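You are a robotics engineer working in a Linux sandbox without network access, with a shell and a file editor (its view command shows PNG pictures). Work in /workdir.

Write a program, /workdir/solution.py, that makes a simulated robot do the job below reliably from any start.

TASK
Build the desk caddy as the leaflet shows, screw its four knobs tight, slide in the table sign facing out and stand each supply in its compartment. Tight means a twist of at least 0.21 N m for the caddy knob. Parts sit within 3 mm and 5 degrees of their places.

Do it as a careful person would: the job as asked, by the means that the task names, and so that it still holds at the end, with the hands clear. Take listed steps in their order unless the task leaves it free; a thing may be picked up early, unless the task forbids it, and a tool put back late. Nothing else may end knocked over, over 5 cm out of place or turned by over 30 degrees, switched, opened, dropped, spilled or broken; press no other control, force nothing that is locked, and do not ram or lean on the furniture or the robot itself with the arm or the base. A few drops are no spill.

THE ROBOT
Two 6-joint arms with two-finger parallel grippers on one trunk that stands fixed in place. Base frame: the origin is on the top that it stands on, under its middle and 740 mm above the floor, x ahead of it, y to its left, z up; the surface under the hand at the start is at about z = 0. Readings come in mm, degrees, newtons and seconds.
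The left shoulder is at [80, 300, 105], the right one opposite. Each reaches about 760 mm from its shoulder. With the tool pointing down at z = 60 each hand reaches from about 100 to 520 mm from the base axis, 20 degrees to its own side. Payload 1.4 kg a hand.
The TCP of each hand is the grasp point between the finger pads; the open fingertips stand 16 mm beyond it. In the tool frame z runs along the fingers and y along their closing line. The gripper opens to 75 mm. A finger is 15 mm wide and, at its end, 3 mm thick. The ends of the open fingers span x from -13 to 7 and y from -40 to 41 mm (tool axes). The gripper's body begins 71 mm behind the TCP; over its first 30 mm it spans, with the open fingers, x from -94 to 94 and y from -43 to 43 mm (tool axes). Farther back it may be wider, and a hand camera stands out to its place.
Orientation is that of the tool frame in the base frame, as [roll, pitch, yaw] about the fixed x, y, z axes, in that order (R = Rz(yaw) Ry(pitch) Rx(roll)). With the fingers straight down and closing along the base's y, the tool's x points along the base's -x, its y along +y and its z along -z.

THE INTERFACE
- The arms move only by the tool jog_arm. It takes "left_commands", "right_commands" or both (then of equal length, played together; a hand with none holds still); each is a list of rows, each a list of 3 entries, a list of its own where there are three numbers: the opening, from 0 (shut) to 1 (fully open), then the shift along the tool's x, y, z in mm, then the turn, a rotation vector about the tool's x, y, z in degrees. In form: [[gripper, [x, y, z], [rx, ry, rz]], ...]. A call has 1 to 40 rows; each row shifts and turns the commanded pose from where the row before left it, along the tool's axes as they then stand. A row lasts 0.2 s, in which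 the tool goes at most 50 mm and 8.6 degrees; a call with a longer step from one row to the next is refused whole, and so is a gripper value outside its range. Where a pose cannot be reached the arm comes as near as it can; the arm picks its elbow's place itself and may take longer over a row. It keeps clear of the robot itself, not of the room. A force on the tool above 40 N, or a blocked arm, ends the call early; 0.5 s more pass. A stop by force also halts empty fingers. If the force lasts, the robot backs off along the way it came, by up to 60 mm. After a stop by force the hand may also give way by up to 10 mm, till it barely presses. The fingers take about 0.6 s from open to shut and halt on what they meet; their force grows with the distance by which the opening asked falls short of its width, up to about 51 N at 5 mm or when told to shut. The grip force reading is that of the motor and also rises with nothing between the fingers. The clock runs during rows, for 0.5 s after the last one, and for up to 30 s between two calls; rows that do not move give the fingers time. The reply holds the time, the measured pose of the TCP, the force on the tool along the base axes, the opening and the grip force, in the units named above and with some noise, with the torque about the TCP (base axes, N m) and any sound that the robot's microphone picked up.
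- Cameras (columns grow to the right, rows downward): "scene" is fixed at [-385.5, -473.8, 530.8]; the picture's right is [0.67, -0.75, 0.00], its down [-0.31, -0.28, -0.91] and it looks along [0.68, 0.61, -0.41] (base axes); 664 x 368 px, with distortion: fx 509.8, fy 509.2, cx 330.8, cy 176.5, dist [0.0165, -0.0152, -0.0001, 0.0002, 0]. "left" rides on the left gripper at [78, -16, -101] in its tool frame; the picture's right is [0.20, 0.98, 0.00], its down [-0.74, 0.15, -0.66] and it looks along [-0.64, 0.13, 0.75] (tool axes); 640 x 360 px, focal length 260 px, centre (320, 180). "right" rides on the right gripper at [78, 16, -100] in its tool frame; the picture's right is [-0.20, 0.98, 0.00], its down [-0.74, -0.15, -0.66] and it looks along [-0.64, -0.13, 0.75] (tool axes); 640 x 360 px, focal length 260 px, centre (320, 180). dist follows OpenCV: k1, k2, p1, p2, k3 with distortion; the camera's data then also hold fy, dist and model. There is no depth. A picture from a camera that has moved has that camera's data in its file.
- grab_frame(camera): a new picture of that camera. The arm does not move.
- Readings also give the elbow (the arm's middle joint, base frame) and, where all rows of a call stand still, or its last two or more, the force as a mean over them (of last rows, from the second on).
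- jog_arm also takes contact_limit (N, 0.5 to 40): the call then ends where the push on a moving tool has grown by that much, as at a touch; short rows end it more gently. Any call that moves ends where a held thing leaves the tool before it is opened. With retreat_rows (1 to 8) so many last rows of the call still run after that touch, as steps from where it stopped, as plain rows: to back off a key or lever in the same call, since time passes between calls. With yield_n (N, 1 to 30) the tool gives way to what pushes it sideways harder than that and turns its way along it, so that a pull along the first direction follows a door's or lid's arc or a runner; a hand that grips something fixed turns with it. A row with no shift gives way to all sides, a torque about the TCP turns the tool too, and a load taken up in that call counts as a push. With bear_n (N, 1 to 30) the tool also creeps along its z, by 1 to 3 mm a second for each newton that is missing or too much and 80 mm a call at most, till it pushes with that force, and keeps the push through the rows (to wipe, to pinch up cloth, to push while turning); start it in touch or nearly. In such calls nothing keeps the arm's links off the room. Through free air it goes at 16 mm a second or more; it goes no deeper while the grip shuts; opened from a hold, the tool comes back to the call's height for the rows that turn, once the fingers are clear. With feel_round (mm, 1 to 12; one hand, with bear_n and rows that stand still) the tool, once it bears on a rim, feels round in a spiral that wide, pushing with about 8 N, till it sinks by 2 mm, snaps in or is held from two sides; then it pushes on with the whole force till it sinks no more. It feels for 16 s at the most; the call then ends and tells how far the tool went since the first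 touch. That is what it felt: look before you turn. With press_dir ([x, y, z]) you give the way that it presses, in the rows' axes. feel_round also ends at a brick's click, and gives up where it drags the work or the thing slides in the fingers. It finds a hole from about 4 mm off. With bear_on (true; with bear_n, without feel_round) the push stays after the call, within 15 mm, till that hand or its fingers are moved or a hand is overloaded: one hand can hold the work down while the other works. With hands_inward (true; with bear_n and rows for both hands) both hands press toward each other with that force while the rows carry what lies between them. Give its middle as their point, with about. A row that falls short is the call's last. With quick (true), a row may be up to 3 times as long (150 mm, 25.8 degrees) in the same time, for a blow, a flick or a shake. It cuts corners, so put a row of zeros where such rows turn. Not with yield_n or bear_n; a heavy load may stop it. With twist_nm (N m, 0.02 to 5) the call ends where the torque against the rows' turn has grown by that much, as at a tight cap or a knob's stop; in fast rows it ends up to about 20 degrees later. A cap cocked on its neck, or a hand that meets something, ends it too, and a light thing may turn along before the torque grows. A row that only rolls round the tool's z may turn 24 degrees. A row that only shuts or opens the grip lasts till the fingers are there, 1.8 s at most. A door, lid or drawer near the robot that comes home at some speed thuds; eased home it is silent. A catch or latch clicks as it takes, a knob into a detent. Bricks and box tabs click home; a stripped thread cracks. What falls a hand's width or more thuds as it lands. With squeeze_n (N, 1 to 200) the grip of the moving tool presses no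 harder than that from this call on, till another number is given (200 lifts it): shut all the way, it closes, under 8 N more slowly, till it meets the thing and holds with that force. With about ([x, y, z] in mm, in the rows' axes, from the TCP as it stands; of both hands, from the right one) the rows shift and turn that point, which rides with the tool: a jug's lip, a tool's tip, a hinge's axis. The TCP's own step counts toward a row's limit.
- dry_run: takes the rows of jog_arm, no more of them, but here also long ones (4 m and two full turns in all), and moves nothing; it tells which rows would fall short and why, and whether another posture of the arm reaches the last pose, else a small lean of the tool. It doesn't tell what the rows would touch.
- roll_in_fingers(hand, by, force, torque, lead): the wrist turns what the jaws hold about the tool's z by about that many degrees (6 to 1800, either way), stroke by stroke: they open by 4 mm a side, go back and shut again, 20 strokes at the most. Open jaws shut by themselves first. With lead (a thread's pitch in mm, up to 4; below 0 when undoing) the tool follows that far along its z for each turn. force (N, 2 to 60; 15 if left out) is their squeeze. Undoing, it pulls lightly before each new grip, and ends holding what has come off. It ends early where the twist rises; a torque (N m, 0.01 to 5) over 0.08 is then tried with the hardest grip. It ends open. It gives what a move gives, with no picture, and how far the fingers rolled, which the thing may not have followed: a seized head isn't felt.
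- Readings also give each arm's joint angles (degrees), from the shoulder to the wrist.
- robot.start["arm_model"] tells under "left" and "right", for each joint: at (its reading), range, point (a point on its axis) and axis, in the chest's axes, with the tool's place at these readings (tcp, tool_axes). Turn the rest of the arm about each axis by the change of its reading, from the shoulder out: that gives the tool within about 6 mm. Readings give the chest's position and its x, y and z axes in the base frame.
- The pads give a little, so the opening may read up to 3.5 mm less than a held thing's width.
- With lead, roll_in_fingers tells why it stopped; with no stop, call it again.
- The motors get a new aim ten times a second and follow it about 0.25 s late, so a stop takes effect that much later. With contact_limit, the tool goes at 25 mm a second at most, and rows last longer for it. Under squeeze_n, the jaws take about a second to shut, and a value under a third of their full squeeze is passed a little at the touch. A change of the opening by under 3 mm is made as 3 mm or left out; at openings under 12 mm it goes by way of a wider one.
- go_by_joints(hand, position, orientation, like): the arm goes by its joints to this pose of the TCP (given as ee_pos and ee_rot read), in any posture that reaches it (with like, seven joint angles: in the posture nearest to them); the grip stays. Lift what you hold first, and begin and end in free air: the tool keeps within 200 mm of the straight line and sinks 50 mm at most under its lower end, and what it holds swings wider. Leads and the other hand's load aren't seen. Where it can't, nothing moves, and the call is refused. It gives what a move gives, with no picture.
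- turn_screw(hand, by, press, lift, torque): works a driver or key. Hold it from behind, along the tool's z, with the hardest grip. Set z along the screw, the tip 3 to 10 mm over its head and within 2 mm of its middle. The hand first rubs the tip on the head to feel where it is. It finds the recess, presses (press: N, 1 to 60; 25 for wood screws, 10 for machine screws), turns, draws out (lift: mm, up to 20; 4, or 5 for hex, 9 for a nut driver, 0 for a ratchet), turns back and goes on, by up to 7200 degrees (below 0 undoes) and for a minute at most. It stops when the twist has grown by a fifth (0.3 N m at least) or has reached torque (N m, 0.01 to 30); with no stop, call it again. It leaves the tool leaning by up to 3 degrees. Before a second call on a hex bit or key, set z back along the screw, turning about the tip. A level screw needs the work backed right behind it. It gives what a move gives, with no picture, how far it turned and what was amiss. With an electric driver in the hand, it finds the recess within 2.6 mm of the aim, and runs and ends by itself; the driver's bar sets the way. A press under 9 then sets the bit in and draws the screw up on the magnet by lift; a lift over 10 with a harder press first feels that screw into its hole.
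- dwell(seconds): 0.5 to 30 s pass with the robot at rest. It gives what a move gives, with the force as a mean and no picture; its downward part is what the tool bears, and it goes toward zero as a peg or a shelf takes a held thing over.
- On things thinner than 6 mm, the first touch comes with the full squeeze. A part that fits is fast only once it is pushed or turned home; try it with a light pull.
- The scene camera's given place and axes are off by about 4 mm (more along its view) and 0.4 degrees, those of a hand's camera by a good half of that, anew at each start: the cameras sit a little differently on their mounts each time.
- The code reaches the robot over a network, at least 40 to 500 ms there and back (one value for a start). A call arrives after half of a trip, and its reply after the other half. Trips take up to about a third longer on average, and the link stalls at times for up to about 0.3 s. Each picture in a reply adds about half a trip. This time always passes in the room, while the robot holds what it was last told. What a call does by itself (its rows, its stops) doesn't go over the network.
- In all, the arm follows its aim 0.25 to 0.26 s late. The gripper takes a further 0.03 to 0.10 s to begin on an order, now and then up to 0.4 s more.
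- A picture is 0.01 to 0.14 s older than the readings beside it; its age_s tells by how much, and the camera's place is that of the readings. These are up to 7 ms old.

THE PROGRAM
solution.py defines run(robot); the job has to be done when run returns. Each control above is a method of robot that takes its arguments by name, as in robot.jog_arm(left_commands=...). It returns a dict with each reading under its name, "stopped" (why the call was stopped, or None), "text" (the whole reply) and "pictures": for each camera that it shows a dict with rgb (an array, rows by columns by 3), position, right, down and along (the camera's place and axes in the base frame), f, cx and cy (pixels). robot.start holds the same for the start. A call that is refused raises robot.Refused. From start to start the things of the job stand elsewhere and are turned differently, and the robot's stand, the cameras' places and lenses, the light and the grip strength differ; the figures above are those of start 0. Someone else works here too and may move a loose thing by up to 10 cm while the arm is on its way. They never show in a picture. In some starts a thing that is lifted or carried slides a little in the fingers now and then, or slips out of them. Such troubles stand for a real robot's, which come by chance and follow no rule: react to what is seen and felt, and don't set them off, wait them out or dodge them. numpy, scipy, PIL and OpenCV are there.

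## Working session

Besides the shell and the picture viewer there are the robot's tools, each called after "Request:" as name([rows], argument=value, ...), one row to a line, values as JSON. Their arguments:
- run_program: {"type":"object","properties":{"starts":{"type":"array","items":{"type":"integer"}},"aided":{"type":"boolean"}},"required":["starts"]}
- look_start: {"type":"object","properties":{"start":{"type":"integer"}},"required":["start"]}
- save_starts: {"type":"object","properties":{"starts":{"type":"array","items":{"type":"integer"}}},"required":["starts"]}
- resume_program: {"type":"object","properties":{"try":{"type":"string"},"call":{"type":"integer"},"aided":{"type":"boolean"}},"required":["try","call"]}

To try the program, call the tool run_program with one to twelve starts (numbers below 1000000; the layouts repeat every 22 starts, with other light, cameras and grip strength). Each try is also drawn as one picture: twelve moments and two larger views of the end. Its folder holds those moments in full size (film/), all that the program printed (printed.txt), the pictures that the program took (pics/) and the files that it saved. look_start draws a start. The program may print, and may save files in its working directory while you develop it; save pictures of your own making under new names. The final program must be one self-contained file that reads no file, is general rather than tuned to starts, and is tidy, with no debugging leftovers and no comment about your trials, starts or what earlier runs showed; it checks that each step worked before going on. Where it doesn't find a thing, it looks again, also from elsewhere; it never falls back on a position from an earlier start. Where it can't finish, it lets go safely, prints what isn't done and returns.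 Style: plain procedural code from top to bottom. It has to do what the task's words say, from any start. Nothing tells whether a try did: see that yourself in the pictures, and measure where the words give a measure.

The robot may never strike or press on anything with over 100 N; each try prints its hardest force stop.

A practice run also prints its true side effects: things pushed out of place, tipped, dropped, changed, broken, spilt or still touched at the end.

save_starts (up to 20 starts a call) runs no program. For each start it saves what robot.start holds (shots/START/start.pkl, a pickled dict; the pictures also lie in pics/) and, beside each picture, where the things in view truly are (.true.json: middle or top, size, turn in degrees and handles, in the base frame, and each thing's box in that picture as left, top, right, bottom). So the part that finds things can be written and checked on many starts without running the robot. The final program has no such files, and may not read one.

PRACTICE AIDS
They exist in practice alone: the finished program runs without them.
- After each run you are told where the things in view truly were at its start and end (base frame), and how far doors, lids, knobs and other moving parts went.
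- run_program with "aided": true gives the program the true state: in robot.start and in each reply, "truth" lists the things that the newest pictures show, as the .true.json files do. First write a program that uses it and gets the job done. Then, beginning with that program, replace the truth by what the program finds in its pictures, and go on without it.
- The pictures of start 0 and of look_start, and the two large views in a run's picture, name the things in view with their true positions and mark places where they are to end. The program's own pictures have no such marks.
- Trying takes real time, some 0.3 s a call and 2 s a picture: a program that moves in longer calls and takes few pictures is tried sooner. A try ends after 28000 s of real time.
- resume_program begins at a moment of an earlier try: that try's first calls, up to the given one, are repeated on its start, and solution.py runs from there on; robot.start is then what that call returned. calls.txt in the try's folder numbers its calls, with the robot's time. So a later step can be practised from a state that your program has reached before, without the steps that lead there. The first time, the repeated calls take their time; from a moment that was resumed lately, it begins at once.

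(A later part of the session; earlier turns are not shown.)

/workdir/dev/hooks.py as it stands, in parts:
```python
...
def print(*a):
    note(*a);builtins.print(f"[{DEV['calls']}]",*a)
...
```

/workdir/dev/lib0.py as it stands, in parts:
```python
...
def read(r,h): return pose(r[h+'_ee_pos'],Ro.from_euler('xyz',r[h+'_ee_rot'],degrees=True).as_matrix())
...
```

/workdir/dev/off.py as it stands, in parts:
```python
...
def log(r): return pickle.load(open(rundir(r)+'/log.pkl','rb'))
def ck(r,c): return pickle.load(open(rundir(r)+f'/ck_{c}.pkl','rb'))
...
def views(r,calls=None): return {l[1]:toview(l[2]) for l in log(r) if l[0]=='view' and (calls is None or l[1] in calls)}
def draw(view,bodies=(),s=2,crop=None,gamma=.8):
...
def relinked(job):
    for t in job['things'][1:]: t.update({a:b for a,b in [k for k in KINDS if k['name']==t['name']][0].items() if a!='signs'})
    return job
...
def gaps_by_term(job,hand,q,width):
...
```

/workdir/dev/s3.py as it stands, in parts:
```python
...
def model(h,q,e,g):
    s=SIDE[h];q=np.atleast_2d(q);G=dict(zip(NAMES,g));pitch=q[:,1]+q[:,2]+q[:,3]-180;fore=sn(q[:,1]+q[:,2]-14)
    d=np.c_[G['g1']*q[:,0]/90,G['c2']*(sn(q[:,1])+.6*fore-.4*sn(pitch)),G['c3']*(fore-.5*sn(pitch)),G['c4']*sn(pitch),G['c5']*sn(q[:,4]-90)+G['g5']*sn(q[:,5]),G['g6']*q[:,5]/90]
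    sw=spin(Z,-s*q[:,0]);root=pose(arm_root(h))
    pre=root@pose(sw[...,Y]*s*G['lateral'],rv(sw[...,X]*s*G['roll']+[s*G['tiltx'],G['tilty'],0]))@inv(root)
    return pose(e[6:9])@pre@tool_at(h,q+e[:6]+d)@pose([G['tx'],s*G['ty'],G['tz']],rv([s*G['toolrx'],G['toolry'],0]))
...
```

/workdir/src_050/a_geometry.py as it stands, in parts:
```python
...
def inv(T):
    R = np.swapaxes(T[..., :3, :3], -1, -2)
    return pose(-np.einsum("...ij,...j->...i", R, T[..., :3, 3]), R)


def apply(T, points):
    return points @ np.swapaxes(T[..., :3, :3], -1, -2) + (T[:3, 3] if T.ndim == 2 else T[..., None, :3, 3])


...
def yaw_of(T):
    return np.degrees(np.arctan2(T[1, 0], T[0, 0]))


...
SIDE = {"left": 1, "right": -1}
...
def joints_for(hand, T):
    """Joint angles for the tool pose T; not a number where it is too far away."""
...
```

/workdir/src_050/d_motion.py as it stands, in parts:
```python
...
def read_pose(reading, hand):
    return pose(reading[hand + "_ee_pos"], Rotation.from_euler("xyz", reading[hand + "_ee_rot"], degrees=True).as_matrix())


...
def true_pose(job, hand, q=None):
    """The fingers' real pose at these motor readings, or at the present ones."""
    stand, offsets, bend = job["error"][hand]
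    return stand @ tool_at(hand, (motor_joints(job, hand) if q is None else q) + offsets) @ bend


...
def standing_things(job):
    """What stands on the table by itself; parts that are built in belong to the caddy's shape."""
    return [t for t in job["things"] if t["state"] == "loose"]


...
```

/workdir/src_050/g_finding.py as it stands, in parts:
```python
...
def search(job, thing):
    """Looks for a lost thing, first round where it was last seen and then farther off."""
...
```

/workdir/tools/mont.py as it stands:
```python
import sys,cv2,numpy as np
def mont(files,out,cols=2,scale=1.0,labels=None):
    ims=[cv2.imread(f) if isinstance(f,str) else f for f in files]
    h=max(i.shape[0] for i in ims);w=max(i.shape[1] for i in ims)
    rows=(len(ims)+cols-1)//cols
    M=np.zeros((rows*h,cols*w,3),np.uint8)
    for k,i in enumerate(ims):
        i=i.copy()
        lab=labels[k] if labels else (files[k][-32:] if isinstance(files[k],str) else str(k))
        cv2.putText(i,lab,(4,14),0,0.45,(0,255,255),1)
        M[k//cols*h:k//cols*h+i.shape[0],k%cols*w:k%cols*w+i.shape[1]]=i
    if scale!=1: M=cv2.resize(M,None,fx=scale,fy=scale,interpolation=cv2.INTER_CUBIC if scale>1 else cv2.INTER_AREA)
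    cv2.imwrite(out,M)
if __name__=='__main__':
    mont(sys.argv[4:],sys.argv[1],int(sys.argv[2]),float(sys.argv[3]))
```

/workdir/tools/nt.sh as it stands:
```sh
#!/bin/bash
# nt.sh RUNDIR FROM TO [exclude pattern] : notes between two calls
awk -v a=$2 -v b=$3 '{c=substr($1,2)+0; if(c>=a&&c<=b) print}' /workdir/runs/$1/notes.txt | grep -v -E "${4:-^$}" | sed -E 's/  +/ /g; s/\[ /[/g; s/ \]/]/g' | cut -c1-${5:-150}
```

```bash
cd /workdir && cat > dev/x7.py <<'EOF'
exec(open('/workdir/dev/off.py').read())
r='050_start392';job=relinked(ck(r,1195))
print([(t['name'],t['pose'][:3,3].round(),round(yaw_of(t['pose']))) for t in standing_things(job)])
for l in log(r):
    if l[0]=='call' and l[1] in (1202,1204,1218,1332,1333,1334,1349,1369,1381,1405) and l[-1].get('left_ee_pos'):
        h='left'
        q=joints_for(h,read_pose(l[-1],h));T=true_pose(job,h,q);print(l[1],T[:3,3],q,l[-1]['left_gripper_width'],gaps_by_term(job,h,q,l[-1]['left_gripper_width'])[:3])
        F=np.array(l[-1][h+'_wrist_force']);Mo=np.array(l[-1][h+'_moment'])*1000;print('   F',F,'M',Mo)
        p=T[:3,3]+np.cross(F,Mo)/(F@F)
        if np.linalg.norm(F)>8:
          for s in (-40,0,40,80,120):
            pt=p+F/np.linalg.norm(F)*s*np.sign(F[2]);print('   line',pt,'tool',apply(inv(T),pt))
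V=views(r,[1194,1198,1203,1222]);ims=[]
for c,v in V.items(): ims.append(draw(v,[],1))
cv2.imwrite('/workdir/v/v2.png',np.vstack([np.hstack(ims[:2]),np.hstack(ims[2:4])]))
EOF
python3 dev/x7.py; grep "choice\|Trouble" runs/050_start392/notes.txt | awk -F'[][ ]' '$2>=1150' | cut -c1-150
```

```text
[('caddy', array([107., 504.,   1.]), 134), ('glue bottle', array([348., 238.,   0.]), 0), ('crayon tube', array([148., 195.,   0.]), 0), ('glue stick', array([-49., 226.,   0.]), 0), ('pencil tube', array([283.,  95.,   0.]), 0), ('table sign', array([139., 292.,   6.]), -90)]
1202 [148.79 319.68  80.17] [-47.96  -8.97 134.13  81.87  84.86  45.99] 23.5 [(15.9, 'hand', 0, 'table sign'), (19.4, 'hand', 16, 'caddy'), (32.9, 'column')]
   F [1.6 1.9 0.5] M [-40.  70. -70.]
1204 [145.52 313.63  70.78] [-49.04  -7.52 136.81  79.79  83.73  44.92] 23.2 [(7.8, 'hand', 16, 'caddy'), (9.0, 'hand', 0, 'table sign'), (29.8, 'column')]
   F [ 7.2  0.7 13.8] M [1440.  500. -530.]
   line [ 97.08 409.4   46.03] tool [-103.1    37.69   -9.08]
   line [115.57 411.2   81.46] tool [-86.8   31.15 -45.02]
   line [134.05 413.   116.88] tool [-70.51  24.6  -80.96]
   line [152.54 414.8  152.31] tool [ -54.22   18.06 -116.9 ]
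   line [171.02 416.59 187.74] tool [ -37.93   11.51 -152.84]
1218 [145.45 313.89  71.39] [-49.37  -7.49 136.72  79.9   83.57  44.36] 23.2 [(7.6, 'hand', 16, 'caddy'), (9.5, 'hand', 0, 'table sign'), (29.7, 'column')]
   F [ 9.   1.2 15.5] M [1660.  640. -730.]
   line [ 91.95 411.31  48.55] tool [-104.24   43.54  -10.67]
   line [111.99 413.98  83.07] tool [-88.77  35.01 -46.56]
   line [132.03 416.65 117.58] tool [-73.31  26.49 -82.45]
   line [152.07 419.33 152.09] tool [ -57.85   17.96 -118.35]
   line [172.11 422.   186.61] tool [ -42.39    9.43 -154.24]
1332 [148.09 319.22  82.36] [-44.91 -11.27 133.79  82.47  86.71  48.8 ] 23.5 [(17.5, 'hand', 17, 'table sign'), (27.8, 'hand', 16, 'caddy'), (32.0, 'column')]
   F [0.6 3.2 0.6] M [-30.  70. -90.]
1334 [145.32 312.53  69.49] [-48.11  -8.1  137.17  79.48  84.04  45.76] 23.2 [(8.2, 'hand', 0, 'table sign'), (8.8, 'hand', 16, 'caddy'), (29.7, 'column')]
   F [ 0.2  0.2 -0.4] M [ 160.   70. -100.]
1349 [144.63 314.38  70.58] [-49.32  -7.64 136.85  79.76  84.    44.75] 23.2 [(7.0, 'hand', 16, 'caddy'), (9.4, 'hand', 0, 'table sign'), (29.0, 'column')]
   F [ 5.7 -0.4 13.7] M [1480.  500. -520.]
   line [ 99.13 420.93  49.28] tool [-110.88   35.8   -17.35]
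   line [114.49 419.85  86.2 ] tool [-91.95  32.72 -52.45]
   line [129.85 418.77 123.11] tool [-73.02  29.65 -87.56]
   line [145.21 417.69 160.03] tool [ -54.09   26.57 -122.66]
   line [160.57 416.62 196.95] tool [ -35.16   23.5  -157.76]
1369 [144.63 312.55  70.82] [-49.01  -7.6  137.02  79.87  83.7   44.77] 23.2 [(7.4, 'hand', 16, 'caddy'), (9.7, 'hand', 0, 'table sign'), (28.8, 'column')]
   F [ 6.7  0.  13.2] M [1440.  540. -540.]
   line [ 94.   415.8   51.66] tool [-107.53   41.8   -16.81]
   line [112.1  415.8   87.33] tool [-89.5   35.74 -52.  ]
   line [130.21 415.8  122.99] tool [-71.48  29.68 -87.19]
   line [148.31 415.8  158.66] tool [ -53.45   23.62 -122.38]
   line [166.42 415.8  194.33] tool [ -35.43   17.56 -157.57]
1381 [145.54 313.17  71.15] [-49.32  -7.78 136.92  79.86  83.51  44.91] 23.2 [(7.4, 'hand', 16, 'caddy'), (9.2, 'hand', 0, 'table sign'), (29.8, 'column')]
   F [ 5.3  5.4 11.9] M [1100.  500. -560.]
   line [ 85.38 378.61  20.85] tool [-88.97  40.89  29.03]
   line [100.41 393.92  54.61] tool [-85.81  36.8  -10.64]
   line [115.44 409.24  88.36] tool [-82.65  32.71 -50.3 ]
   line [130.48 424.56 122.12] tool [-79.48  28.62 -89.97]
   line [145.51 439.87 155.87] tool [ -76.32   24.53 -129.63]
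1405 [143.62 312.25  70.51] [-48.95  -7.87 137.22  79.87  83.97  45.01] 23.2 [(6.9, 'hand', 16, 'caddy'), (9.4, 'hand', 17, 'table sign'), (27.8, 'column')]
   F [ 6.4 -0.9 14.2] M [1590.  570. -630.]
   line [ 96.29 423.88  54.97] tool [-113.18   39.48  -23.97]
   line [112.7  421.57  91.38] tool [-93.17  35.43 -58.37]
   line [129.11 419.26 127.78] tool [-73.16  31.38 -92.77]
   line [145.52 416.95 164.19] tool [ -53.15   27.33 -127.17]
   line [161.93 414.65 200.6 ] tool [ -33.14   23.28 -161.56]
[1164 1862s] choice clearing_plans slide_caddy left yellow wall 10.0 [146.87 462.55   0.29] 1.14
[1178 1908s] choice building_plans slide_caddy left blue wall 10.0 [108.25 500.84   0.58] -47.55
[1191 1929s] choice building_plans build left table sign 24.92 [  0.   -58.45  38.  ] -180.0
[1195 1933s] choice building_plans build left table sign 32.89 [  0.   -58.45  38.  ] -180.0
[1204 1942s] Trouble: the hand does not settle over the table sign
[1205 1944s] choice building_plans build left table sign 24.92 [  0.   -58.45  38.  ] -180.0
[1209 1946s] choice building_plans build left table sign 32.89 [  0.   -58.45  38.  ] -180.0
[1218 1955s] Trouble: the hand does not settle over the table sign
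[1219 1957s] choice building_plans build left table sign 28.14 [  0.   -58.45  38.  ] -180.0
[1223 1959s] choice building_plans build left table sign 28.14 [  0.   -58.45  38.  ] -180.0
[1227 1961s] choice building_plans build left table sign 28.14 [  0.   -58.45  38.  ] -180.0
[1231 1963s] choice building_plans build left table sign 28.14 [  0.   -58.45  38.  ] -180.0
[1235 1965s] choice building_plans build left table sign 28.14 [  0.   -58.45  38.  ] -180.0
[1239 1968s] choice building_plans build left table sign 28.14 [  0.   -58.45  38.  ] -180.0
[1243 1970s] choice building_plans build left table sign 28.14 [  0.   -58.45  38.  ] -180.0
[1247 1972s] choice building_plans build left table sign 28.14 [  0.   -58.45  38.  ] -180.0
[1251 1974s] choice building_plans build left table sign 28.14 [  0.   -58.45  38.  ] -180.0
[1255 1976s] choice building_plans build left table sign 28.14 [  0.   -58.45  38.  ] -180.0
[1259 1978s] choice building_plans build left table sign 28.14 [  0.   -58.45  38.  ] -180.0
[1263 1980s] choice building_plans build left table sign 28.14 [  0.   -58.45  38.  ] -180.0
[1267 1982s] choice building_plans build left table sign 28.14 [  0.   -58.45  38.  ] -180.0
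[1271 1984s] choice building_plans build left table sign 28.14 [  0.   -58.45  38.  ] -180.0
[1275 1986s] choice building_plans build left table sign 28.14 [  0.   -58.45  38.  ] -180.0
[1279 1989s] choice building_plans build left table sign 28.14 [  0.   -58.45  38.  ] -180.0
[1283 1991s] choice building_plans build left table sign 28.14 [  0.   -58.45  38.  ] -180.0
[1287 1993s] choice building_plans build left table sign 28.14 [  0.   -58.45  38.  ] -180.0
[1291 1995s] choice building_plans build left table sign 28.14 [  0.   -58.45  38.  ] -180.0
[1295 1997s] choice building_plans build left table sign 28.14 [  0.   -58.45  38.  ] -180.0
[1299 1999s] choice building_plans build left table sign 28.14 [  0.   -58.45  38.  ] -180.0
[1303 2001s] choice building_plans build left table sign 28.14 [  0.   -58.45  38.  ] -180.0
[1307 2003s] choice building_plans build left table sign 28.14 [  0.   -58.45  38.  ] -180.0
[1311 2005s] choice building_plans build left table sign 24.92 [  0.   -58.45  38.  ] -180.0
[1315 2008s] choice building_plans build left table sign 28.14 [  0.   -58.45  38.  ] -180.0
[1319 2010s] choice building_plans build left table sign 28.14 [  0.   -58.45  38.  ] -180.0
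[1323 2012s] choice building_plans build left table sign 28.14 [  0.   -58.45  38.  ] -180.0
[1327 2014s] choice building_plans build left table sign 32.89 [  0.   -58.45  38.  ] -180.0
[1334 2021s] Trouble: stopped in row 4 (left hand): the force on the tool passed its limit at 40 N (the readings are from after the stop)
[1335 2022s] choice building_plans build left table sign 22.76 [  0.   -58.45  38.  ] -180.0
[1340 2025s] choice building_plans build left table sign 32.89 [  0.   -58.45  38.  ] -180.0
[1349 2035s] Trouble: the hand does not settle over the table sign
[1350 2036s] choice building_plans build left table sign 28.58 [  0.   -58.45  38.  ] -180.0
[1354 2038s] choice building_plans build left table sign 28.58 [  0.   -58.45  38.  ] -180.0
[1358 2041s] choice building_plans build left table sign 28.58 [  0.   -58.45  38.  ] -180.0
[1362 2043s] choice building_plans build left table sign 32.89 [  0.   -58.45  38.  ] -180.0
[1369 2050s] Trouble: the hand does not settle over the table sign
[1370 2052s] choice building_plans build left table sign 22.76 [  0.   -58.45  38.  ] -180.0
[1374 2054s] choice building_plans build left table sign 32.89 [  0.   -58.45  38.  ] -180.0
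[1381 2061s] Trouble: the hand does not settle over the table sign
[1382 2062s] choice building_plans build left table sign 22.76 [  0.   -58.45  38.  ] -180.0
[1386 2064s] choice building_plans build left table sign 22.76 [  0.   -58.45  38.  ] -180.0
[1390 2066s] choice building_plans build left table sign 28.58 [  0.   -58.45  38.  ] -180.0
[1394 2069s] choice building_plans build left table sign 28.58 [  0.   -58.45  38.  ] -180.0
[1398 2071s] choice building_plans build left table sign 32.89 [  0.   -58.45  38.  ] -180.0
[1405 2078s] Trouble: the hand does not settle over the table sign
[1406 2080s] choice building_plans build left table sign 22.0 [  0.   -58.45  38.  ] -180.0
[1413 2085s] Trouble: a pose is out of reach
[1414 2086s] choice building_plans build left table sign 22.0 [  0.   -58.45  38.  ] -180.0
[1418 2089s] Trouble: a pose is out of reach
```

View /workdir/v/v2.png

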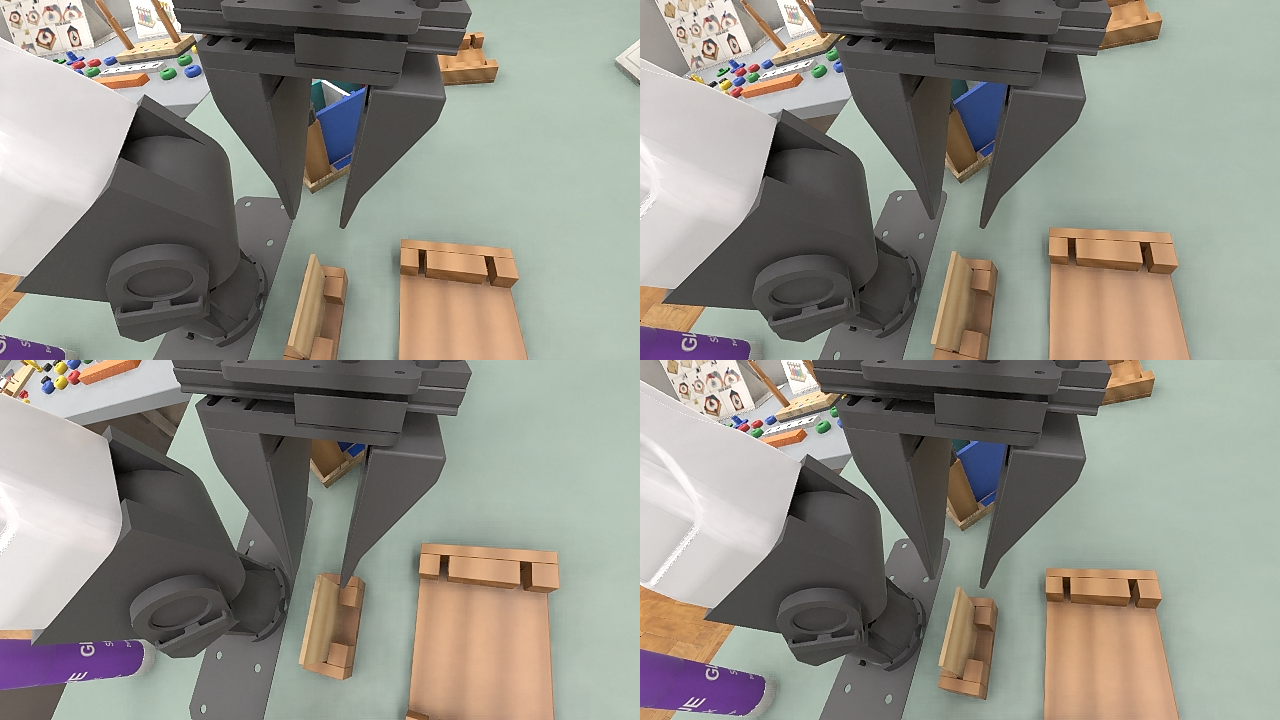

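View /workdir/runs/050_start392/film.png

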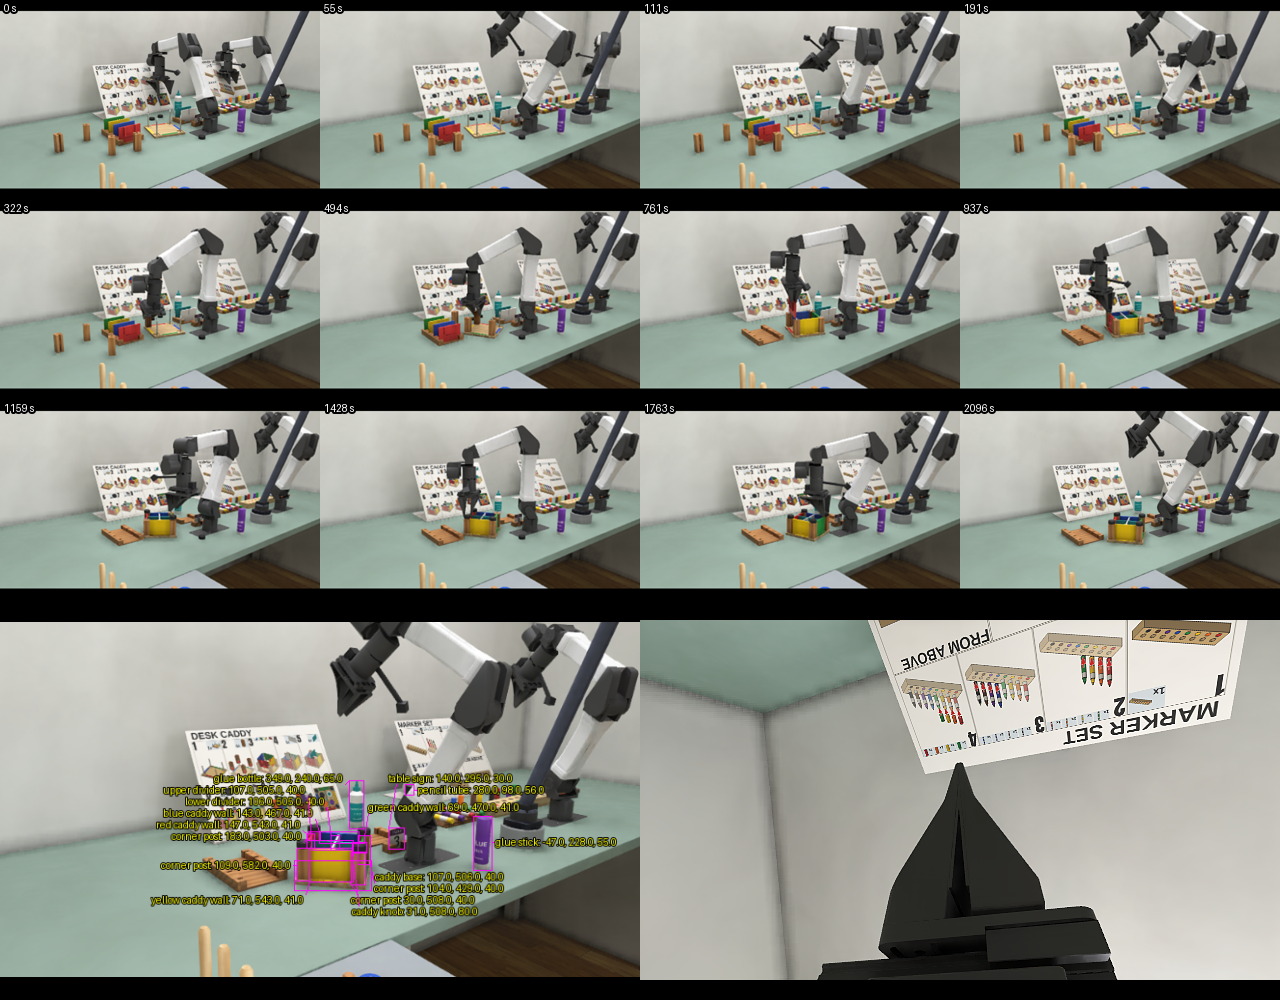

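```bash
cd /workdir && grep -n "def finger_model" -A16 src/*.py | cut -d- -f3- | cut -c1-170; cat > dev/x8.py <<'EOF'
exec(open('/workdir/dev/off.py').read())
import os
out=[]
def dense(model):
    P=[]
    for lo,hi in zip(model['low'],model['high']):
        gx,gy=[np.linspace(lo[k],hi[k],int((hi[k]-lo[k])/3)+2) for k in (0,1)]
        P.append(np.stack(np.meshgrid(gx,gy,[hi[2]]),-1).reshape(-1,3))
    for x,y,r,z0,z1,_ in model['cylinders']:
        a=np.radians(np.arange(0,360,15));P+= [np.c_[x+f*r*np.cos(a),y+f*r*np.sin(a),a*0+z1] for f in (1,.6,.2)]
    return np.vstack(P)
for d in sorted(glob.glob('/workdir/runs/04[459]_*')+glob.glob('/workdir/runs/050_*')):
    r=os.path.basename(d)
    if not os.path.exists(d+'/log.pkl'): continue
    cks=sorted(int(f.split('_')[-1][:-4]) for f in glob.glob(d+'/ck_*.pkl'))
    if not cks: continue
    cur=None;cpose=None
    for l in log(r):
        if l[1]<cks[0]: continue
        c=max(k for k in cks if k<=l[1])
        if c!=cur: cur=c;job=ck(r,c);P=dense(job['caddy']['model']);P=P[P[:,2]>55];cpose=job['caddy']['pose']
        if l[0]=='view': cpose=l[2]['things'][0].get('pose',cpose)
        if l[0]=='call' and l[2]=='jog_arm' and isinstance(l[-1],dict) and 'left_ee_pos' in l[-1] and len(P):
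            for h in SIDE:
                if h+'_commands' not in l[3]: continue
                q=joints_for(h,read_pose(l[-1],h));T=true_pose(job,h,q);w=l[-1][h+'_gripper_width']
                p=apply(inv(T)@cpose,P);p=p[(p[:,0]<-35)&(p[:,0]>-125)&(p[:,2]<0)&(p[:,2]>-80)&(np.abs(p[:,1])<w/2+35)]
                if len(p): out.append((r,l[1],h,w,np.array(l[-1][h+'_wrist_force']),np.array(l[-1][h+'_moment']),p.astype(np.float32),T,l[-1][h+'_finger_force']))
pickle.dump(out,open('/tmp/rear.pkl','wb'));print(len(out))
EOF
time python3 dev/x8.py
```

```text
src/b_models.py:62:def finger_model(width):
    """Both fingers at this opening and the gripper's body, in the tool frame."""
    tip, knee, shoulder = (7.06, 2.08, 13.37), (7.96, 6.43, -14.79), (9.02, 21.45, -53.51)
    end, far_knee, far_top = (2.97, 0, 17.01), (-9.22, 0, 10.79), (-44.91, 0, -40.53)
    lower = [tip, knee, end, far_knee, (7.06, 0, 13.4), (7.96, 0, -14.8), (-27, 0, -14.8), (-27, 3, -14.8)]
    upper = [knee, shoulder, far_top, (7.96, 0, -14.8), (-27, 0, -14.8), (14, 0, -68), (14, 26, -66), (-50, 0, -68)]
    hulls, lines = [], []
    for s in (1, -1):
        flip, shift = np.array([1, s, 1]), np.array([0, s * width / 2, 0])
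        hulls += [np.array(corners) * flip + shift for corners in (lower, upper)]
        lines += list(np.array([(tip, knee), (knee, shoulder), (far_knee, far_top)]) * flip + shift)
    hulls.append([(x, y, z) for x in (-60, 12) for y in (-36, 36) for z in (-110, -70)])
    return make_model(hulls=hulls, lines=lines)


STUD, FLOOR, POCKET_FLOOR, RIM, STUD_TOP = 54.0, 10.0, 6.6, 72.0, 80.0
CORNERS = [(-STUD, -STUD), (STUD, -STUD), (STUD, STUD), (-STUD, STUD)]Traceback (most recent call last):
  File "/workdir/dev/x8.py", line 19, in <module>
    if l[1]<cks[0]: continue
       ^^^^^^^^^^^
TypeError: '<' not supported between instances of 'dict' and 'int'

real	0m1.388s
user	0m0.690s
sys	0m0.218s
```

```bash
cd /workdir && sed -i 's/        if l\[1\]<cks\[0\]: continue/        if l[0] not in ("call","view") or l[1]<cks[0]: continue/' dev/x8.py && time python3 dev/x8.py && cat > dev/x9.py <<'EOF'
import pickle,numpy as np,cv2
out=pickle.load(open('/tmp/rear.pkl','rb'))
# side view (x,z) of obstacle points for three bands of outward distance from the pad
S=6;ims=[]
for lo,hi in ((-2,6),(6,14),(14,22),(22,30)):
    im=np.full((85*S,95*S,3),255,np.uint8)
    for contact in (0,1):
        for r,c,h,w,F,M,p,T,ff in out:
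            Mt=T[:3,:3].T@M
            hit=np.hypot(Mt[0],Mt[1])>0.9 and ff<5
            if hit!=contact or (not hit and np.hypot(Mt[0],Mt[1])>0.45): continue
            y=np.abs(p[:,1])-w/2
            for x,_,z in p[(y>lo)&(y<hi)]:
                cv2.circle(im,(int((x+127)*S),int((z+82)*S)),2 if hit else 1,(0,0,255) if hit else (120,120,120),-1)
    for x,y,z,rr in [(-37,4,-28,8),(-26,8,-47,12),(-52,6,-50,12),(-34,11,-62,14),(-68,8,-62,13),(-85,8,-67,12),(-24,2,-12,6)]:
        d=max(0,lo-y,y-hi)
        if d<rr: cv2.circle(im,(int((x+127)*S),int((z+82)*S)),int(np.sqrt(rr*rr-d*d)*S),(255,0,0),1)
    for x in range(-120,-30,10): cv2.putText(im,str(x),(int((x+127)*S)-15,85*S-5),0,.35,(0,0,0))
    for z in range(-80,1,10): cv2.putText(im,str(z),(0,int((z+82)*S)),0,.35,(0,0,0))
    cv2.putText(im,f'{lo}..{hi}',(250,20),0,.6,(0,0,0));ims.append(im)
cv2.imwrite('/workdir/v/v2.png',np.vstack([np.hstack(ims[:2]),np.hstack(ims[2:])]))
for r,c,h,w,F,M,p,T,ff in out:
    Mt=T[:3,:3].T@M
    if np.hypot(Mt[0],Mt[1])>0.9 and ff<5: print(r,c,h,w,F,Mt.round(2))
EOF
python3 dev/x9.py | head -40
```

```text
1978
044_start328 1231 right 23.0 [ 0.9 -3.9 10.7] [ 0.57 -1.44 -0.15]
044_start328 1232 right 22.9 [ 0.9 -2.7 16.7] [ 0.88 -1.81 -0.06]
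044_start328 1240 right 23.0 [ 1.1 -2.3 10.7] [ 0.48 -1.25 -0.13]
044_start328 1241 right 23.0 [ 2.3 -3.3 18.5] [ 0.8  -1.95 -0.18]
044_start328 1249 right 23.0 [-0.2 -4.  12.8] [ 0.67 -1.43 -0.19]
044_start328 1250 right 22.9 [ 0.7 -2.1 17.3] [ 0.8  -1.91 -0.14]
044_start328 1260 right 23.0 [ 0.1 -2.1  9.6] [ 0.51 -1.04 -0.17]
044_start328 1261 right 22.9 [-0.2 -1.9 16.1] [ 0.83 -1.75 -0.23]
044_start328 1269 right 23.0 [-0.2  0.9  9.9] [ 0.57 -1.12 -0.05]
044_start328 1270 right 22.9 [ 1.7 -3.1 17.5] [ 0.76 -1.84 -0.12]
045_start344 1292 right 22.7 [-4.7  3.2 15.2] [ 0.42 -0.99 -0.22]
049_start364 1107 right 47.9 [-2.5 -2.9 14.8] [-0.59 -1.78 -0.12]
049_start364 1110 right 47.5 [ 3.  -2.3 27.1] [-1.17 -2.99 -0.14]
050_start392 1204 left 23.2 [ 7.2  0.7 13.8] [-0.46 -1.54 -0.17]
050_start392 1218 left 23.2 [ 9.   1.2 15.5] [-0.65 -1.81 -0.12]
050_start392 1349 left 23.2 [ 5.7 -0.4 13.7] [-0.45 -1.57 -0.19]
050_start392 1369 left 23.2 [ 6.7  0.  13.2] [-0.51 -1.54 -0.19]
050_start392 1381 left 23.2 [ 5.3  5.4 11.9] [-0.52 -1.23 -0.05]
050_start392 1405 left 23.2 [ 6.4 -0.9 14.2] [-0.54 -1.71 -0.17]
real	0m23.322s
user	0m11.842s
sys	0m1.738s
```

View /workdir/v/v2.png

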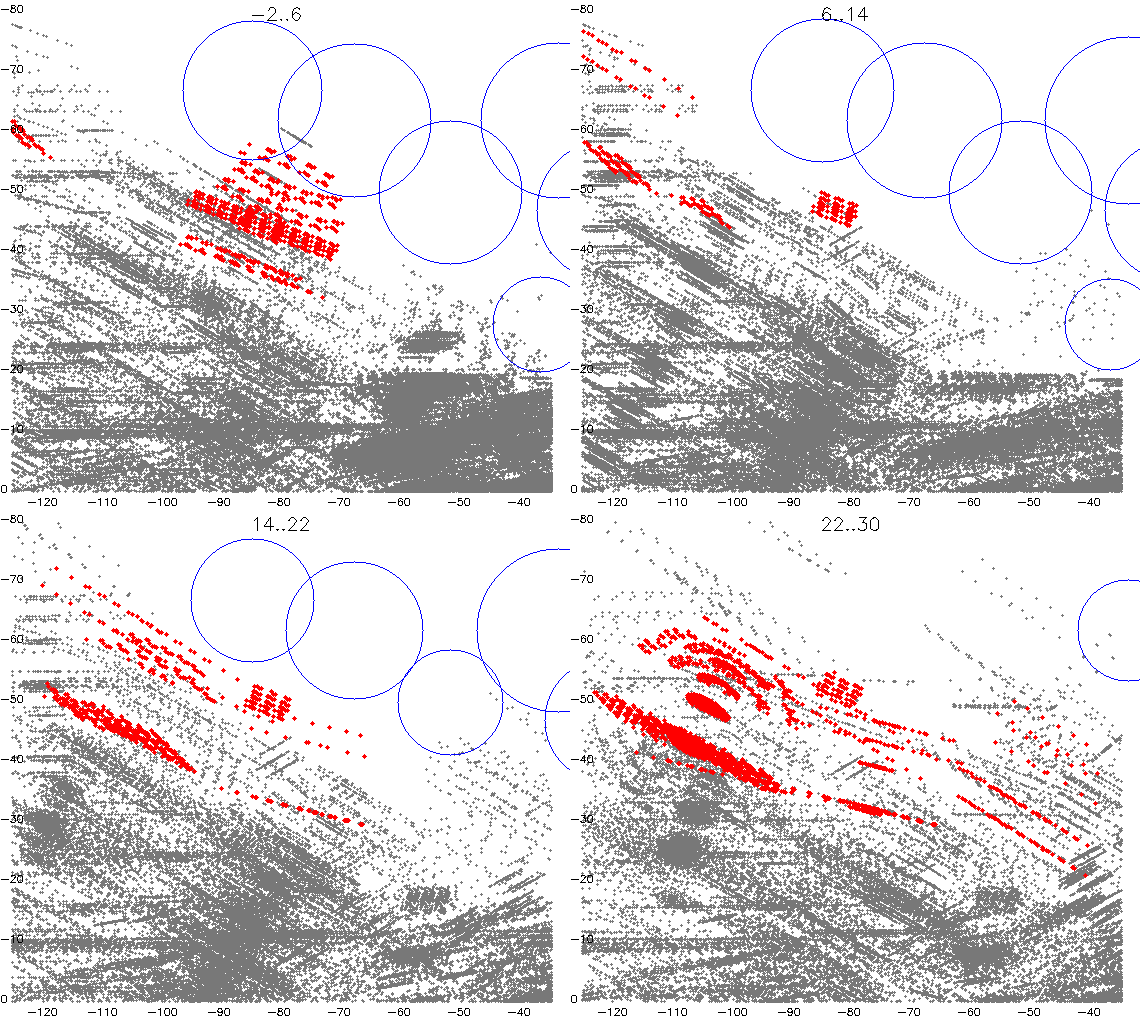

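```bash
cd /workdir && cat > dev/x9.py <<'EOF'
import pickle,numpy as np
out=pickle.load(open('/tmp/rear.pkl','rb'))
hit,free=[],[]
for r,c,h,w,F,M,p,T,ff in out:
    Mt=T[:3,:3].T@M;m=np.hypot(Mt[0],Mt[1]);q=np.c_[p[:,0],np.abs(p[:,1])-w/2,p[:,2]]
    if ff<5 and m>0.9: hit.append((r,c,q))
    elif m<0.4 and (q[:,2]<-35).any(): free.append((r,c,q))
G=np.stack(np.meshgrid(np.arange(-104,-70,2),np.arange(6,32,2),np.arange(-70,-40,2)),-1).reshape(-1,3)
from scipy.spatial import cKDTree
D=np.array([cKDTree(q).query(G)[0] for r,c,q in hit])
s=np.sqrt((D**2).mean(0))
for k in np.argsort(s)[:6]: print(G[k],s[k].round(1),D[:,k].round(0))
for ball in [(-84,13,-60,13),(-86,14,-59,12),(-85,14,-60,14)]:
    g=lambda q:np.linalg.norm(q-ball[:3],axis=1).min()-ball[3]
    print(ball,'hit',np.round([g(q) for r,c,q in hit]),'free',sorted((round(g(q),1),r[-3:],c) for r,c,q in free)[:8])
EOF
python3 dev/x9.py
```

```text
[-86  22 -50] 3.5 [2. 3. 2. 3. 2. 3. 1. 3. 1. 3. 3. 2. 3. 5. 5. 4. 5. 5. 5.]
[-86  28 -52] 3.5 [2. 3. 2. 4. 2. 3. 2. 3. 1. 3. 3. 4. 1. 5. 4. 4. 5. 5. 5.]
[-86  26 -52] 3.5 [2. 3. 2. 3. 2. 3. 2. 3. 1. 2. 3. 4. 1. 5. 5. 4. 5. 5. 5.]
[-86  24 -52] 3.6 [1. 3. 2. 3. 2. 3. 1. 2. 1. 2. 4. 3. 1. 5. 5. 4. 6. 6. 6.]
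[-88  26 -52] 3.7 [4. 5. 4. 5. 4. 5. 3. 4. 2. 4. 4. 2. 2. 3. 3. 3. 4. 3. 3.]
[-86  24 -50] 3.7 [2. 4. 2. 4. 2. 4. 2. 4. 2. 3. 2. 2. 3. 5. 4. 4. 5. 5. 5.]
(-84, 13, -60, 13) hit [-2. -3. -2. -3. -1. -3. -2. -3. -2. -3.  2.  0. -2.  1.  1.  0.  1.  1.
  1.] free [(np.float64(-2.0), '327', 237), (np.float64(-0.6), '379', 271), (np.float64(0.3), '364', 1091), (np.float64(0.6), '340', 578), (np.float64(0.6), '364', 1103), (np.float64(1.0), '356', 726), (np.float64(1.4), '339', 1451), (np.float64(1.7), '328', 1345)]
(-86, 14, -59, 12) hit [-2. -3. -2. -3. -2. -3. -2. -3. -2. -3.  2. -1. -4. -0. -1. -1. -1. -1.
 -1.] free [(np.float64(-0.7), '364', 1091), (np.float64(-0.5), '364', 1103), (np.float64(-0.2), '379', 271), (np.float64(0.3), '340', 578), (np.float64(0.4), '339', 1451), (np.float64(0.6), '392', 1334), (np.float64(0.7), '344', 1350), (np.float64(0.7), '356', 726)]
(-85, 14, -60, 14) hit [-3. -4. -3. -4. -3. -4. -3. -4. -3. -4.  0. -2. -5. -1. -1. -2. -1. -1.
 -2.] free [(np.float64(-1.7), '327', 237), (np.float64(-1.5), '364', 1091), (np.float64(-1.5), '364', 1103), (np.float64(-1.4), '340', 578), (np.float64(-1.2), '379', 271), (np.float64(-0.6), '328', 1345), (np.float64(-0.4), '328', 1341), (np.float64(-0.2), '328', 1343)]
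```

```bash
cd /workdir && bash tools/nt.sh 050_start387 708 760 "signs\|lag\|reach miss" 150 | cut -c1-150; grep "choice\|Trouble" runs/050_start387/notes.txt | awk -F'[][ ]' '$2>=680 && $2<860' | cut -c1-120; python3 - <<'EOF'
exec(open('/workdir/dev/off.py').read())
for r,cs in (('050_start387',(730,754,773,785,804)),('050_start377',(958,971,985)),('050_start390',(809,902))):
  for l in log(r):
    if l[0]=='call' and l[1] in cs:
        h='left' if 'left_commands' in l[3] else 'right'
        print(r,l[1],h,l[-1][h+'_joint angles'],l[-1][h+'_wrist_force'],l[-1][h+'_moment'],l[-1][h+'_gripper_width'],len(l[3][h+'_commands']),[x for x in l[-1]['text'].split('\n') if 'reach' in x or 'stopped' in x])
EOF
```

```text
[708 1102s] turn 175.0 False 0.11 [2.9, 6.7, 6.1] 26.4 20.09 [-0.26, 0.03] [0.09 -0.17] [4.4 0.41 1.06 0.58 0.54 174.94]
[711 1106s] locate caddy 0.85 0.7 [0.16 -1.23 -0.26 -0.09 0. -0.05]
[711 1106s] settle [-0.48 -0.7 -0.86 0.22 0.03 -0.27]
[712 1109s] width 26.4 27.6
[713 1112s] turn 175.0 False 0.09 [0.9, 4.9, 6.1] 26.4 21.39 [-0.15, 0.05] [0.09 -0.17] [4.64 -0.21 0.93 0.74 0.84 174.94]
[716 1116s] locate caddy 0.84 0.7 [-0.07 0.32 0.37 0.06 -0.04 -0.12]
[716 1116s] settle [0.75 -0.07 -1.71 0.15 0.12 -0.3]
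[717 1118s] settle [-0.55 1.31 -0.63 -0.33 -0.17 0.12]
[718 1120s] width 26.7 27.6
[719 1122s] turn 175.0 False 0.05 [1.0, 3.3, 4.6] 26.7 20.59 [-0.26, 0.05] [0.09 -0.17] [5.91 0.86 0.72 1.56 0.27 174.83]
[722 1127s] locate caddy 0.83 0.71 [0.34 -1.05 -0.18 -0.11 0.07 -0.39]
[722 1127s] settle [-0.32 -0.62 -0.35 -0. 0.15 -0.18]
[723 1129s] width 26.7 27.6
[724 1132s] turn 175.0 False 0.11 [1.5, 4.8, 4.8] 26.7 20.38 [-0.28, -0.04] [0.09 -0.17] [5.12 0.22 1.94 1.25 0.28 174.74]
[727 1136s] locate caddy 0.85 0.71 [0.34 -0.17 0.06 0.06 -0.08 -0.46]
[727 1136s] settle [-0.58 -0.82 -2.5 -0.1 -0.1 -0.74]
[728 1138s] settle [0.48 1.37 0.53 -0.28 0.02 -0.14]
[729 1140s] width 26.4 27.6
[730 1141s] Trouble: a pose is out of reach
[732 1145s] CHECKPOINT before knob
[732 1145s] choice tightening_plans tighten right knob 25
[736 1147s] locate caddy 0.84 0.72 [-1.38 -4.1 0.07 -0.03 0.02 1.32]
[737 1147s] reach miss [-3.26 -4.64 -14.14 0.07 0.07 1.18]
[738 1150s] lag [-0.2 0.14 -0.1 -0.1 0.2 -0.07] [0.37 -0.03 -0.26]
[739 1150s] locate caddy 0.81 0.7 [-2.2 0.26 -0.47 -0.02 0.07 0.37]
[739 1150s] reach miss [1.11 -0.74 -0.66 0.29 0.11 0.25]
[740 1152s] settle [0.38 0.25 0.03 -0.22 -0.09 0.16]
[740 1152s] settle [0.38 0.25 0.03 -0.22 -0.09 0.16]
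[741 1154s] width 26.4 27.6
[742 1155s] turn 0.0 False -0.06 [0.8, -1.5, 12.2] 26.4 19.09 [0.23, -0.19] [0.27 -0.42] [-0.5 2.06 1.66 -0.39 -0.13 -0.16]
[743 1166s] turn 168.0 False 0.06 [1.7, 2.1, 10.2] 26.4 18.76 [0.03, -0.14] [0.27 -0.42] [-0.37 3.63 1.99 0.01 0.87 167.82]
[746 1171s] locate caddy 0.83 0.72 [0.09 -0.55 0.37 0.04 -0.06 0.07]
[746 1171s] settle [0.35 -1.28 0.47 -0.39 0.07 0.23]
[747 1173s] width 26.7 27.6
[748 1174s] turn 0.0 False -0.07 [0.5, 0.9, 12.6] 26.7 19.23 [0.08, -0.15] [0.27 -0.42] [-0.75 1.57 2.24 -0.59 -0.14 -0.16]
[749 1183s] STOPPED jog_arm stopped in row 21 (right hand): the torque grew by the amount asked; the commanded pose is now the measured one
[749 1183s] turn 168.0 True -0.08 [-0.3, -2.3, 0.0] 26.7 20.2 [0.14, 0.06] [0.27 -0.42] [0.17 2.43 1.27 -0.35 -0.07 140.32]
[752 1187s] locate caddy 0.83 0.74 [-1.29 0.07 0.29 0.01 0.07 1.08]
[752 1187s] settle [0.61 -1.8 0.46 -0.68 0.52 0.71]
[753 1190s] width 26.4 27.6
[754 1191s] Trouble: a pose is out of reach
[756 1194s] CHECKPOINT before knob
[756 1194s] choice tightening_plans tighten right knob 24
[760 1196s] locate caddy 0.85 0.7 [-0.24 -2.52 -0.1 0.09 -0.2 1.11]
[730 1141s] Trouble: a pose is out of reach
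[732 1145s] choice tightening_plans tighten right knob 25
[754 1191s] Trouble: a pose is out of reach
[756 1194s] choice tightening_plans tighten right knob 24
[773 1214s] Trouble: a pose is out of reach
[775 1217s] choice tightening_plans tighten right knob 25
[785 1227s] Trouble: a pose is out of reach
[787 1231s] choice tightening_plans tighten right knob 24
[804 1250s] Trouble: a pose is out of reach
[806 1254s] choice tightening_plans tighten right knob 24
[829 1280s] choice building_plans build right knob 0.0 [ 54.  -54.   72.6] 135.0
050_start387 730 right [86.5, 5.8, 0.0, 104.5, 68.1, 88.8, -53.0] [2.5, 0.0, 10.6] [0.05, -0.15, 0.04] 26.4 2 ["right hand out of reach, approached as far as the arm can: row 1 (row 1: the arm would meet the robot's body; short by 4.0 mm and 1.0 degrees)"]
050_start387 754 right [86.2, 6.1, 0.0, 104.3, 68.8, 88.6, -48.3] [1.9, 3.7, 16.2] [0.14, -0.25, -0.08] 26.4 5 ["right hand out of reach, approached as far as the arm can: row 2 (row 2: the arm would meet the robot's body; short by 6.0 mm and 1.0 degrees)"]
050_start387 773 right [86.3, 4.5, 0.0, 105.9, 67.7, 88.5, -47.1] [-1.3, -3.2, 10.3] [0.19, -0.26, -0.12] 26.4 5 ["right hand out of reach, approached as far as the arm can: row 2 (row 2: the arm would meet the robot's body; short by 8.0 mm and 2.0 degrees)"]
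050_start387 785 right [87.3, 3.1, 0.0, 107.2, 67.8, 89.0, -48.1] [0.5, -0.3, 10.4] [0.15, -0.17, -0.06] 26.4 2 ["right hand out of reach, approached as far as the arm can: row 1 (row 1: the arm would meet the robot's body; short by 6.0 mm and 2.0 degrees)"]
050_start387 804 right [86.7, 2.9, 0.0, 107.4, 67.7, 88.5, -46.4] [0.4, 1.9, 14.0] [0.3, -0.25, -0.04] 26.4 5 ["right hand out of reach, approached as far as the arm can: row 2 (row 2: the arm would meet the robot's body; short by 8.0 mm and 2.0 degrees)"]
050_start377 958 left [-15.9, -30.8, 0.0, 134.3, 76.0, 89.5, 28.7] [-1.8, -0.4, -1.6] [-0.01, 0.03, 0.05] 55.5 8 ["stopped in row 7 (left hand): the arm was blocked (arm near the robot's body); the commanded pose is now the measured one"]
050_start377 971 left [-15.8, -31.1, 0.0, 134.3, 76.4, 89.7, 28.9] [-3.0, 0.4, -2.5] [-0.02, 0.02, 0.04] 55.1 8 ["stopped in row 7 (left hand): the arm was blocked (arm near the robot's body); the commanded pose is now the measured one"]
050_start377 985 left [-15.2, -30.9, 0.0, 134.2, 76.2, 89.4, 28.5] [-1.4, -0.7, -1.5] [-0.02, -0.01, 0.03] 55.1 8 ["stopped in row 7 (left hand): the arm was blocked (arm near the robot's body); the commanded pose is now the measured one"]
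050_start390 809 left [88.6, 5.9, 0.0, 103.5, 67.2, 88.8, -55.3] [-0.3, -3.0, 4.9] [-0.42, -0.46, 0.16] 27.0 11 ["left hand out of reach, approached as far as the arm can: row 10 (row 10: the arm would meet the robot's body; short by 0.0 mm and 5.0 degrees)"]
050_start390 902 right [-43.6, 13.7, 0.0, 124.7, 53.6, 50.8, 70.9] [-0.7, 0.4, 14.1] [-1.29, 0.56, -0.34] 27.0 8 []
```

```bash
cd /workdir && grep "choice\|Trouble" runs/050_start377/notes.txt | awk -F'[][ ]' '$2>=900 && $2<1130' | cut -c1-120;  grep "choice\|Trouble" runs/050_start390/notes.txt | awk -F'[][ ]' '$2>=780 && $2<930 || $2>1200' | cut -c1-130; for s in 374 390 387 389 377 379 392 393; do echo $s stops $(grep -c "STOPPED" runs/050_start$s/notes.txt) $(grep "PULLED" runs/050_start$s/notes.txt | python3 -c "
import sys,re
for l in sys.stdin:
    v=[float(x) for x in re.search(r'PULLED \[(.*?)\]',l).group(1).split()]
    print(len(v),max(v),end='; ')
"); done
```

```text
[904 1380s] choice building_plans slide_caddy left blue wall 10.0 [208.54 239.3   -0.2 ] 78.22
[917 1418s] choice building_plans build left knob 0.0 [54.  54.  72.6] -90.0
[947 1455s] choice tightening_plans tighten left knob 10
[958 1470s] Trouble: stopped in row 7 (left hand): the arm was blocked (arm near the robot's body)
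[959 1471s] choice tightening_plans tighten left knob 10
[971 1485s] Trouble: stopped in row 7 (left hand): the arm was blocked (arm near the robot's body)
[972 1487s] choice tightening_plans tighten left knob 10
[985 1501s] Trouble: stopped in row 7 (left hand): the arm was blocked (arm near the robot's body)
[986 1503s] choice tightening_plans tighten left knob 10
[998 1517s] Trouble: stopped in row 8 (left hand): the arm was blocked (arm near the robot's body)
[999 1519s] choice tightening_plans tighten left knob 10
[1012 1533s] Trouble: stopped in row 7 (left hand): the arm was blocked (arm near the robot's body)
[1013 1535s] choice tightening_plans tighten left knob 10
[1026 1550s] Trouble: stopped in row 7 (left hand): the arm was blocked (arm near the robot's body)
[1027 1552s] choice tightening_plans tighten left knob 10
[1032 1555s] choice tightening_plans slide_caddy left blue wall 10.0 [228.35 237.02  -1.44] 70.01
[1045 1574s] choice tightening_plans tighten left knob 17
[809 1408s] Trouble: a pose is out of reach
[811 1411s] choice tightening_plans tighten left knob 24
[857 1488s] choice clearing_plans slide_caddy right green wall 10.0 [174.8  -11.27  -0.64] -55.15
[875 1536s] choice building_plans relay left knob 40.0 [369.44 -23.06   0.  ] 62.01
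[881 1552s] choice building_plans relay right knob 40.0 [ 331.83 -352.41    0.  ] -27.34
[902 1596s] Trouble: something is in the hand's way
[903 1598s] choice building_plans relay right knob 40.49 [344.12  43.56   0.  ] 28.32
[916 1621s] choice building_plans build right knob 0.0 [-54.  -54.   72.6] 105.0
[1269 2286s] Trouble: the crayon tube does not go in
[1270 2288s] choice building_plans relay right crayon tube 31.18 [331.88 -44.82   0.  ] 45.18
[1284 2321s] choice building_plans build left crayon tube 30.0 [-25. -25.  10.] 165.0
[1327 2399s] choice building_plans relay right glue stick 15.0 [303.38   3.64   0.  ] 35.86
[1356 2459s] choice building_plans build left glue stick 30.0 [ 25. -25.  10.] -60.0
[1393 2515s] choice building_plans build right pencil tube 30.0 [-25.  25.  10.] 0.0
374 stops 4 8 0.3; 6 0.32; 9 0.37; 3 0.36;
390 stops 4 3 0.42; 4 0.4; 3 0.39; 7 0.38;
387 stops 7 6 0.44; 3 0.33; 6 0.36; 10 0.25; 7 0.39;
389 stops 8 10 0.05; 9 0.37; 10 0.01; 10 0.02; 10 0.01; 5 0.39; 4 0.38; 10 0.3; 2 0.36;
377 stops 10 9 0.33; 3 0.37; 10 0.34; 3 0.28; 8 0.36;
379 stops 5 7 0.39; 6 0.41; 10 -0.01; 9 0.32; 10 0.22; 6 0.39;
392 stops 5 10 0.27; 3 0.34; 8 0.34; 9 0.39; 4 0.35;
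393 stops 4 5 0.33; 6 0.37; 5 0.35; 4 0.4;
```

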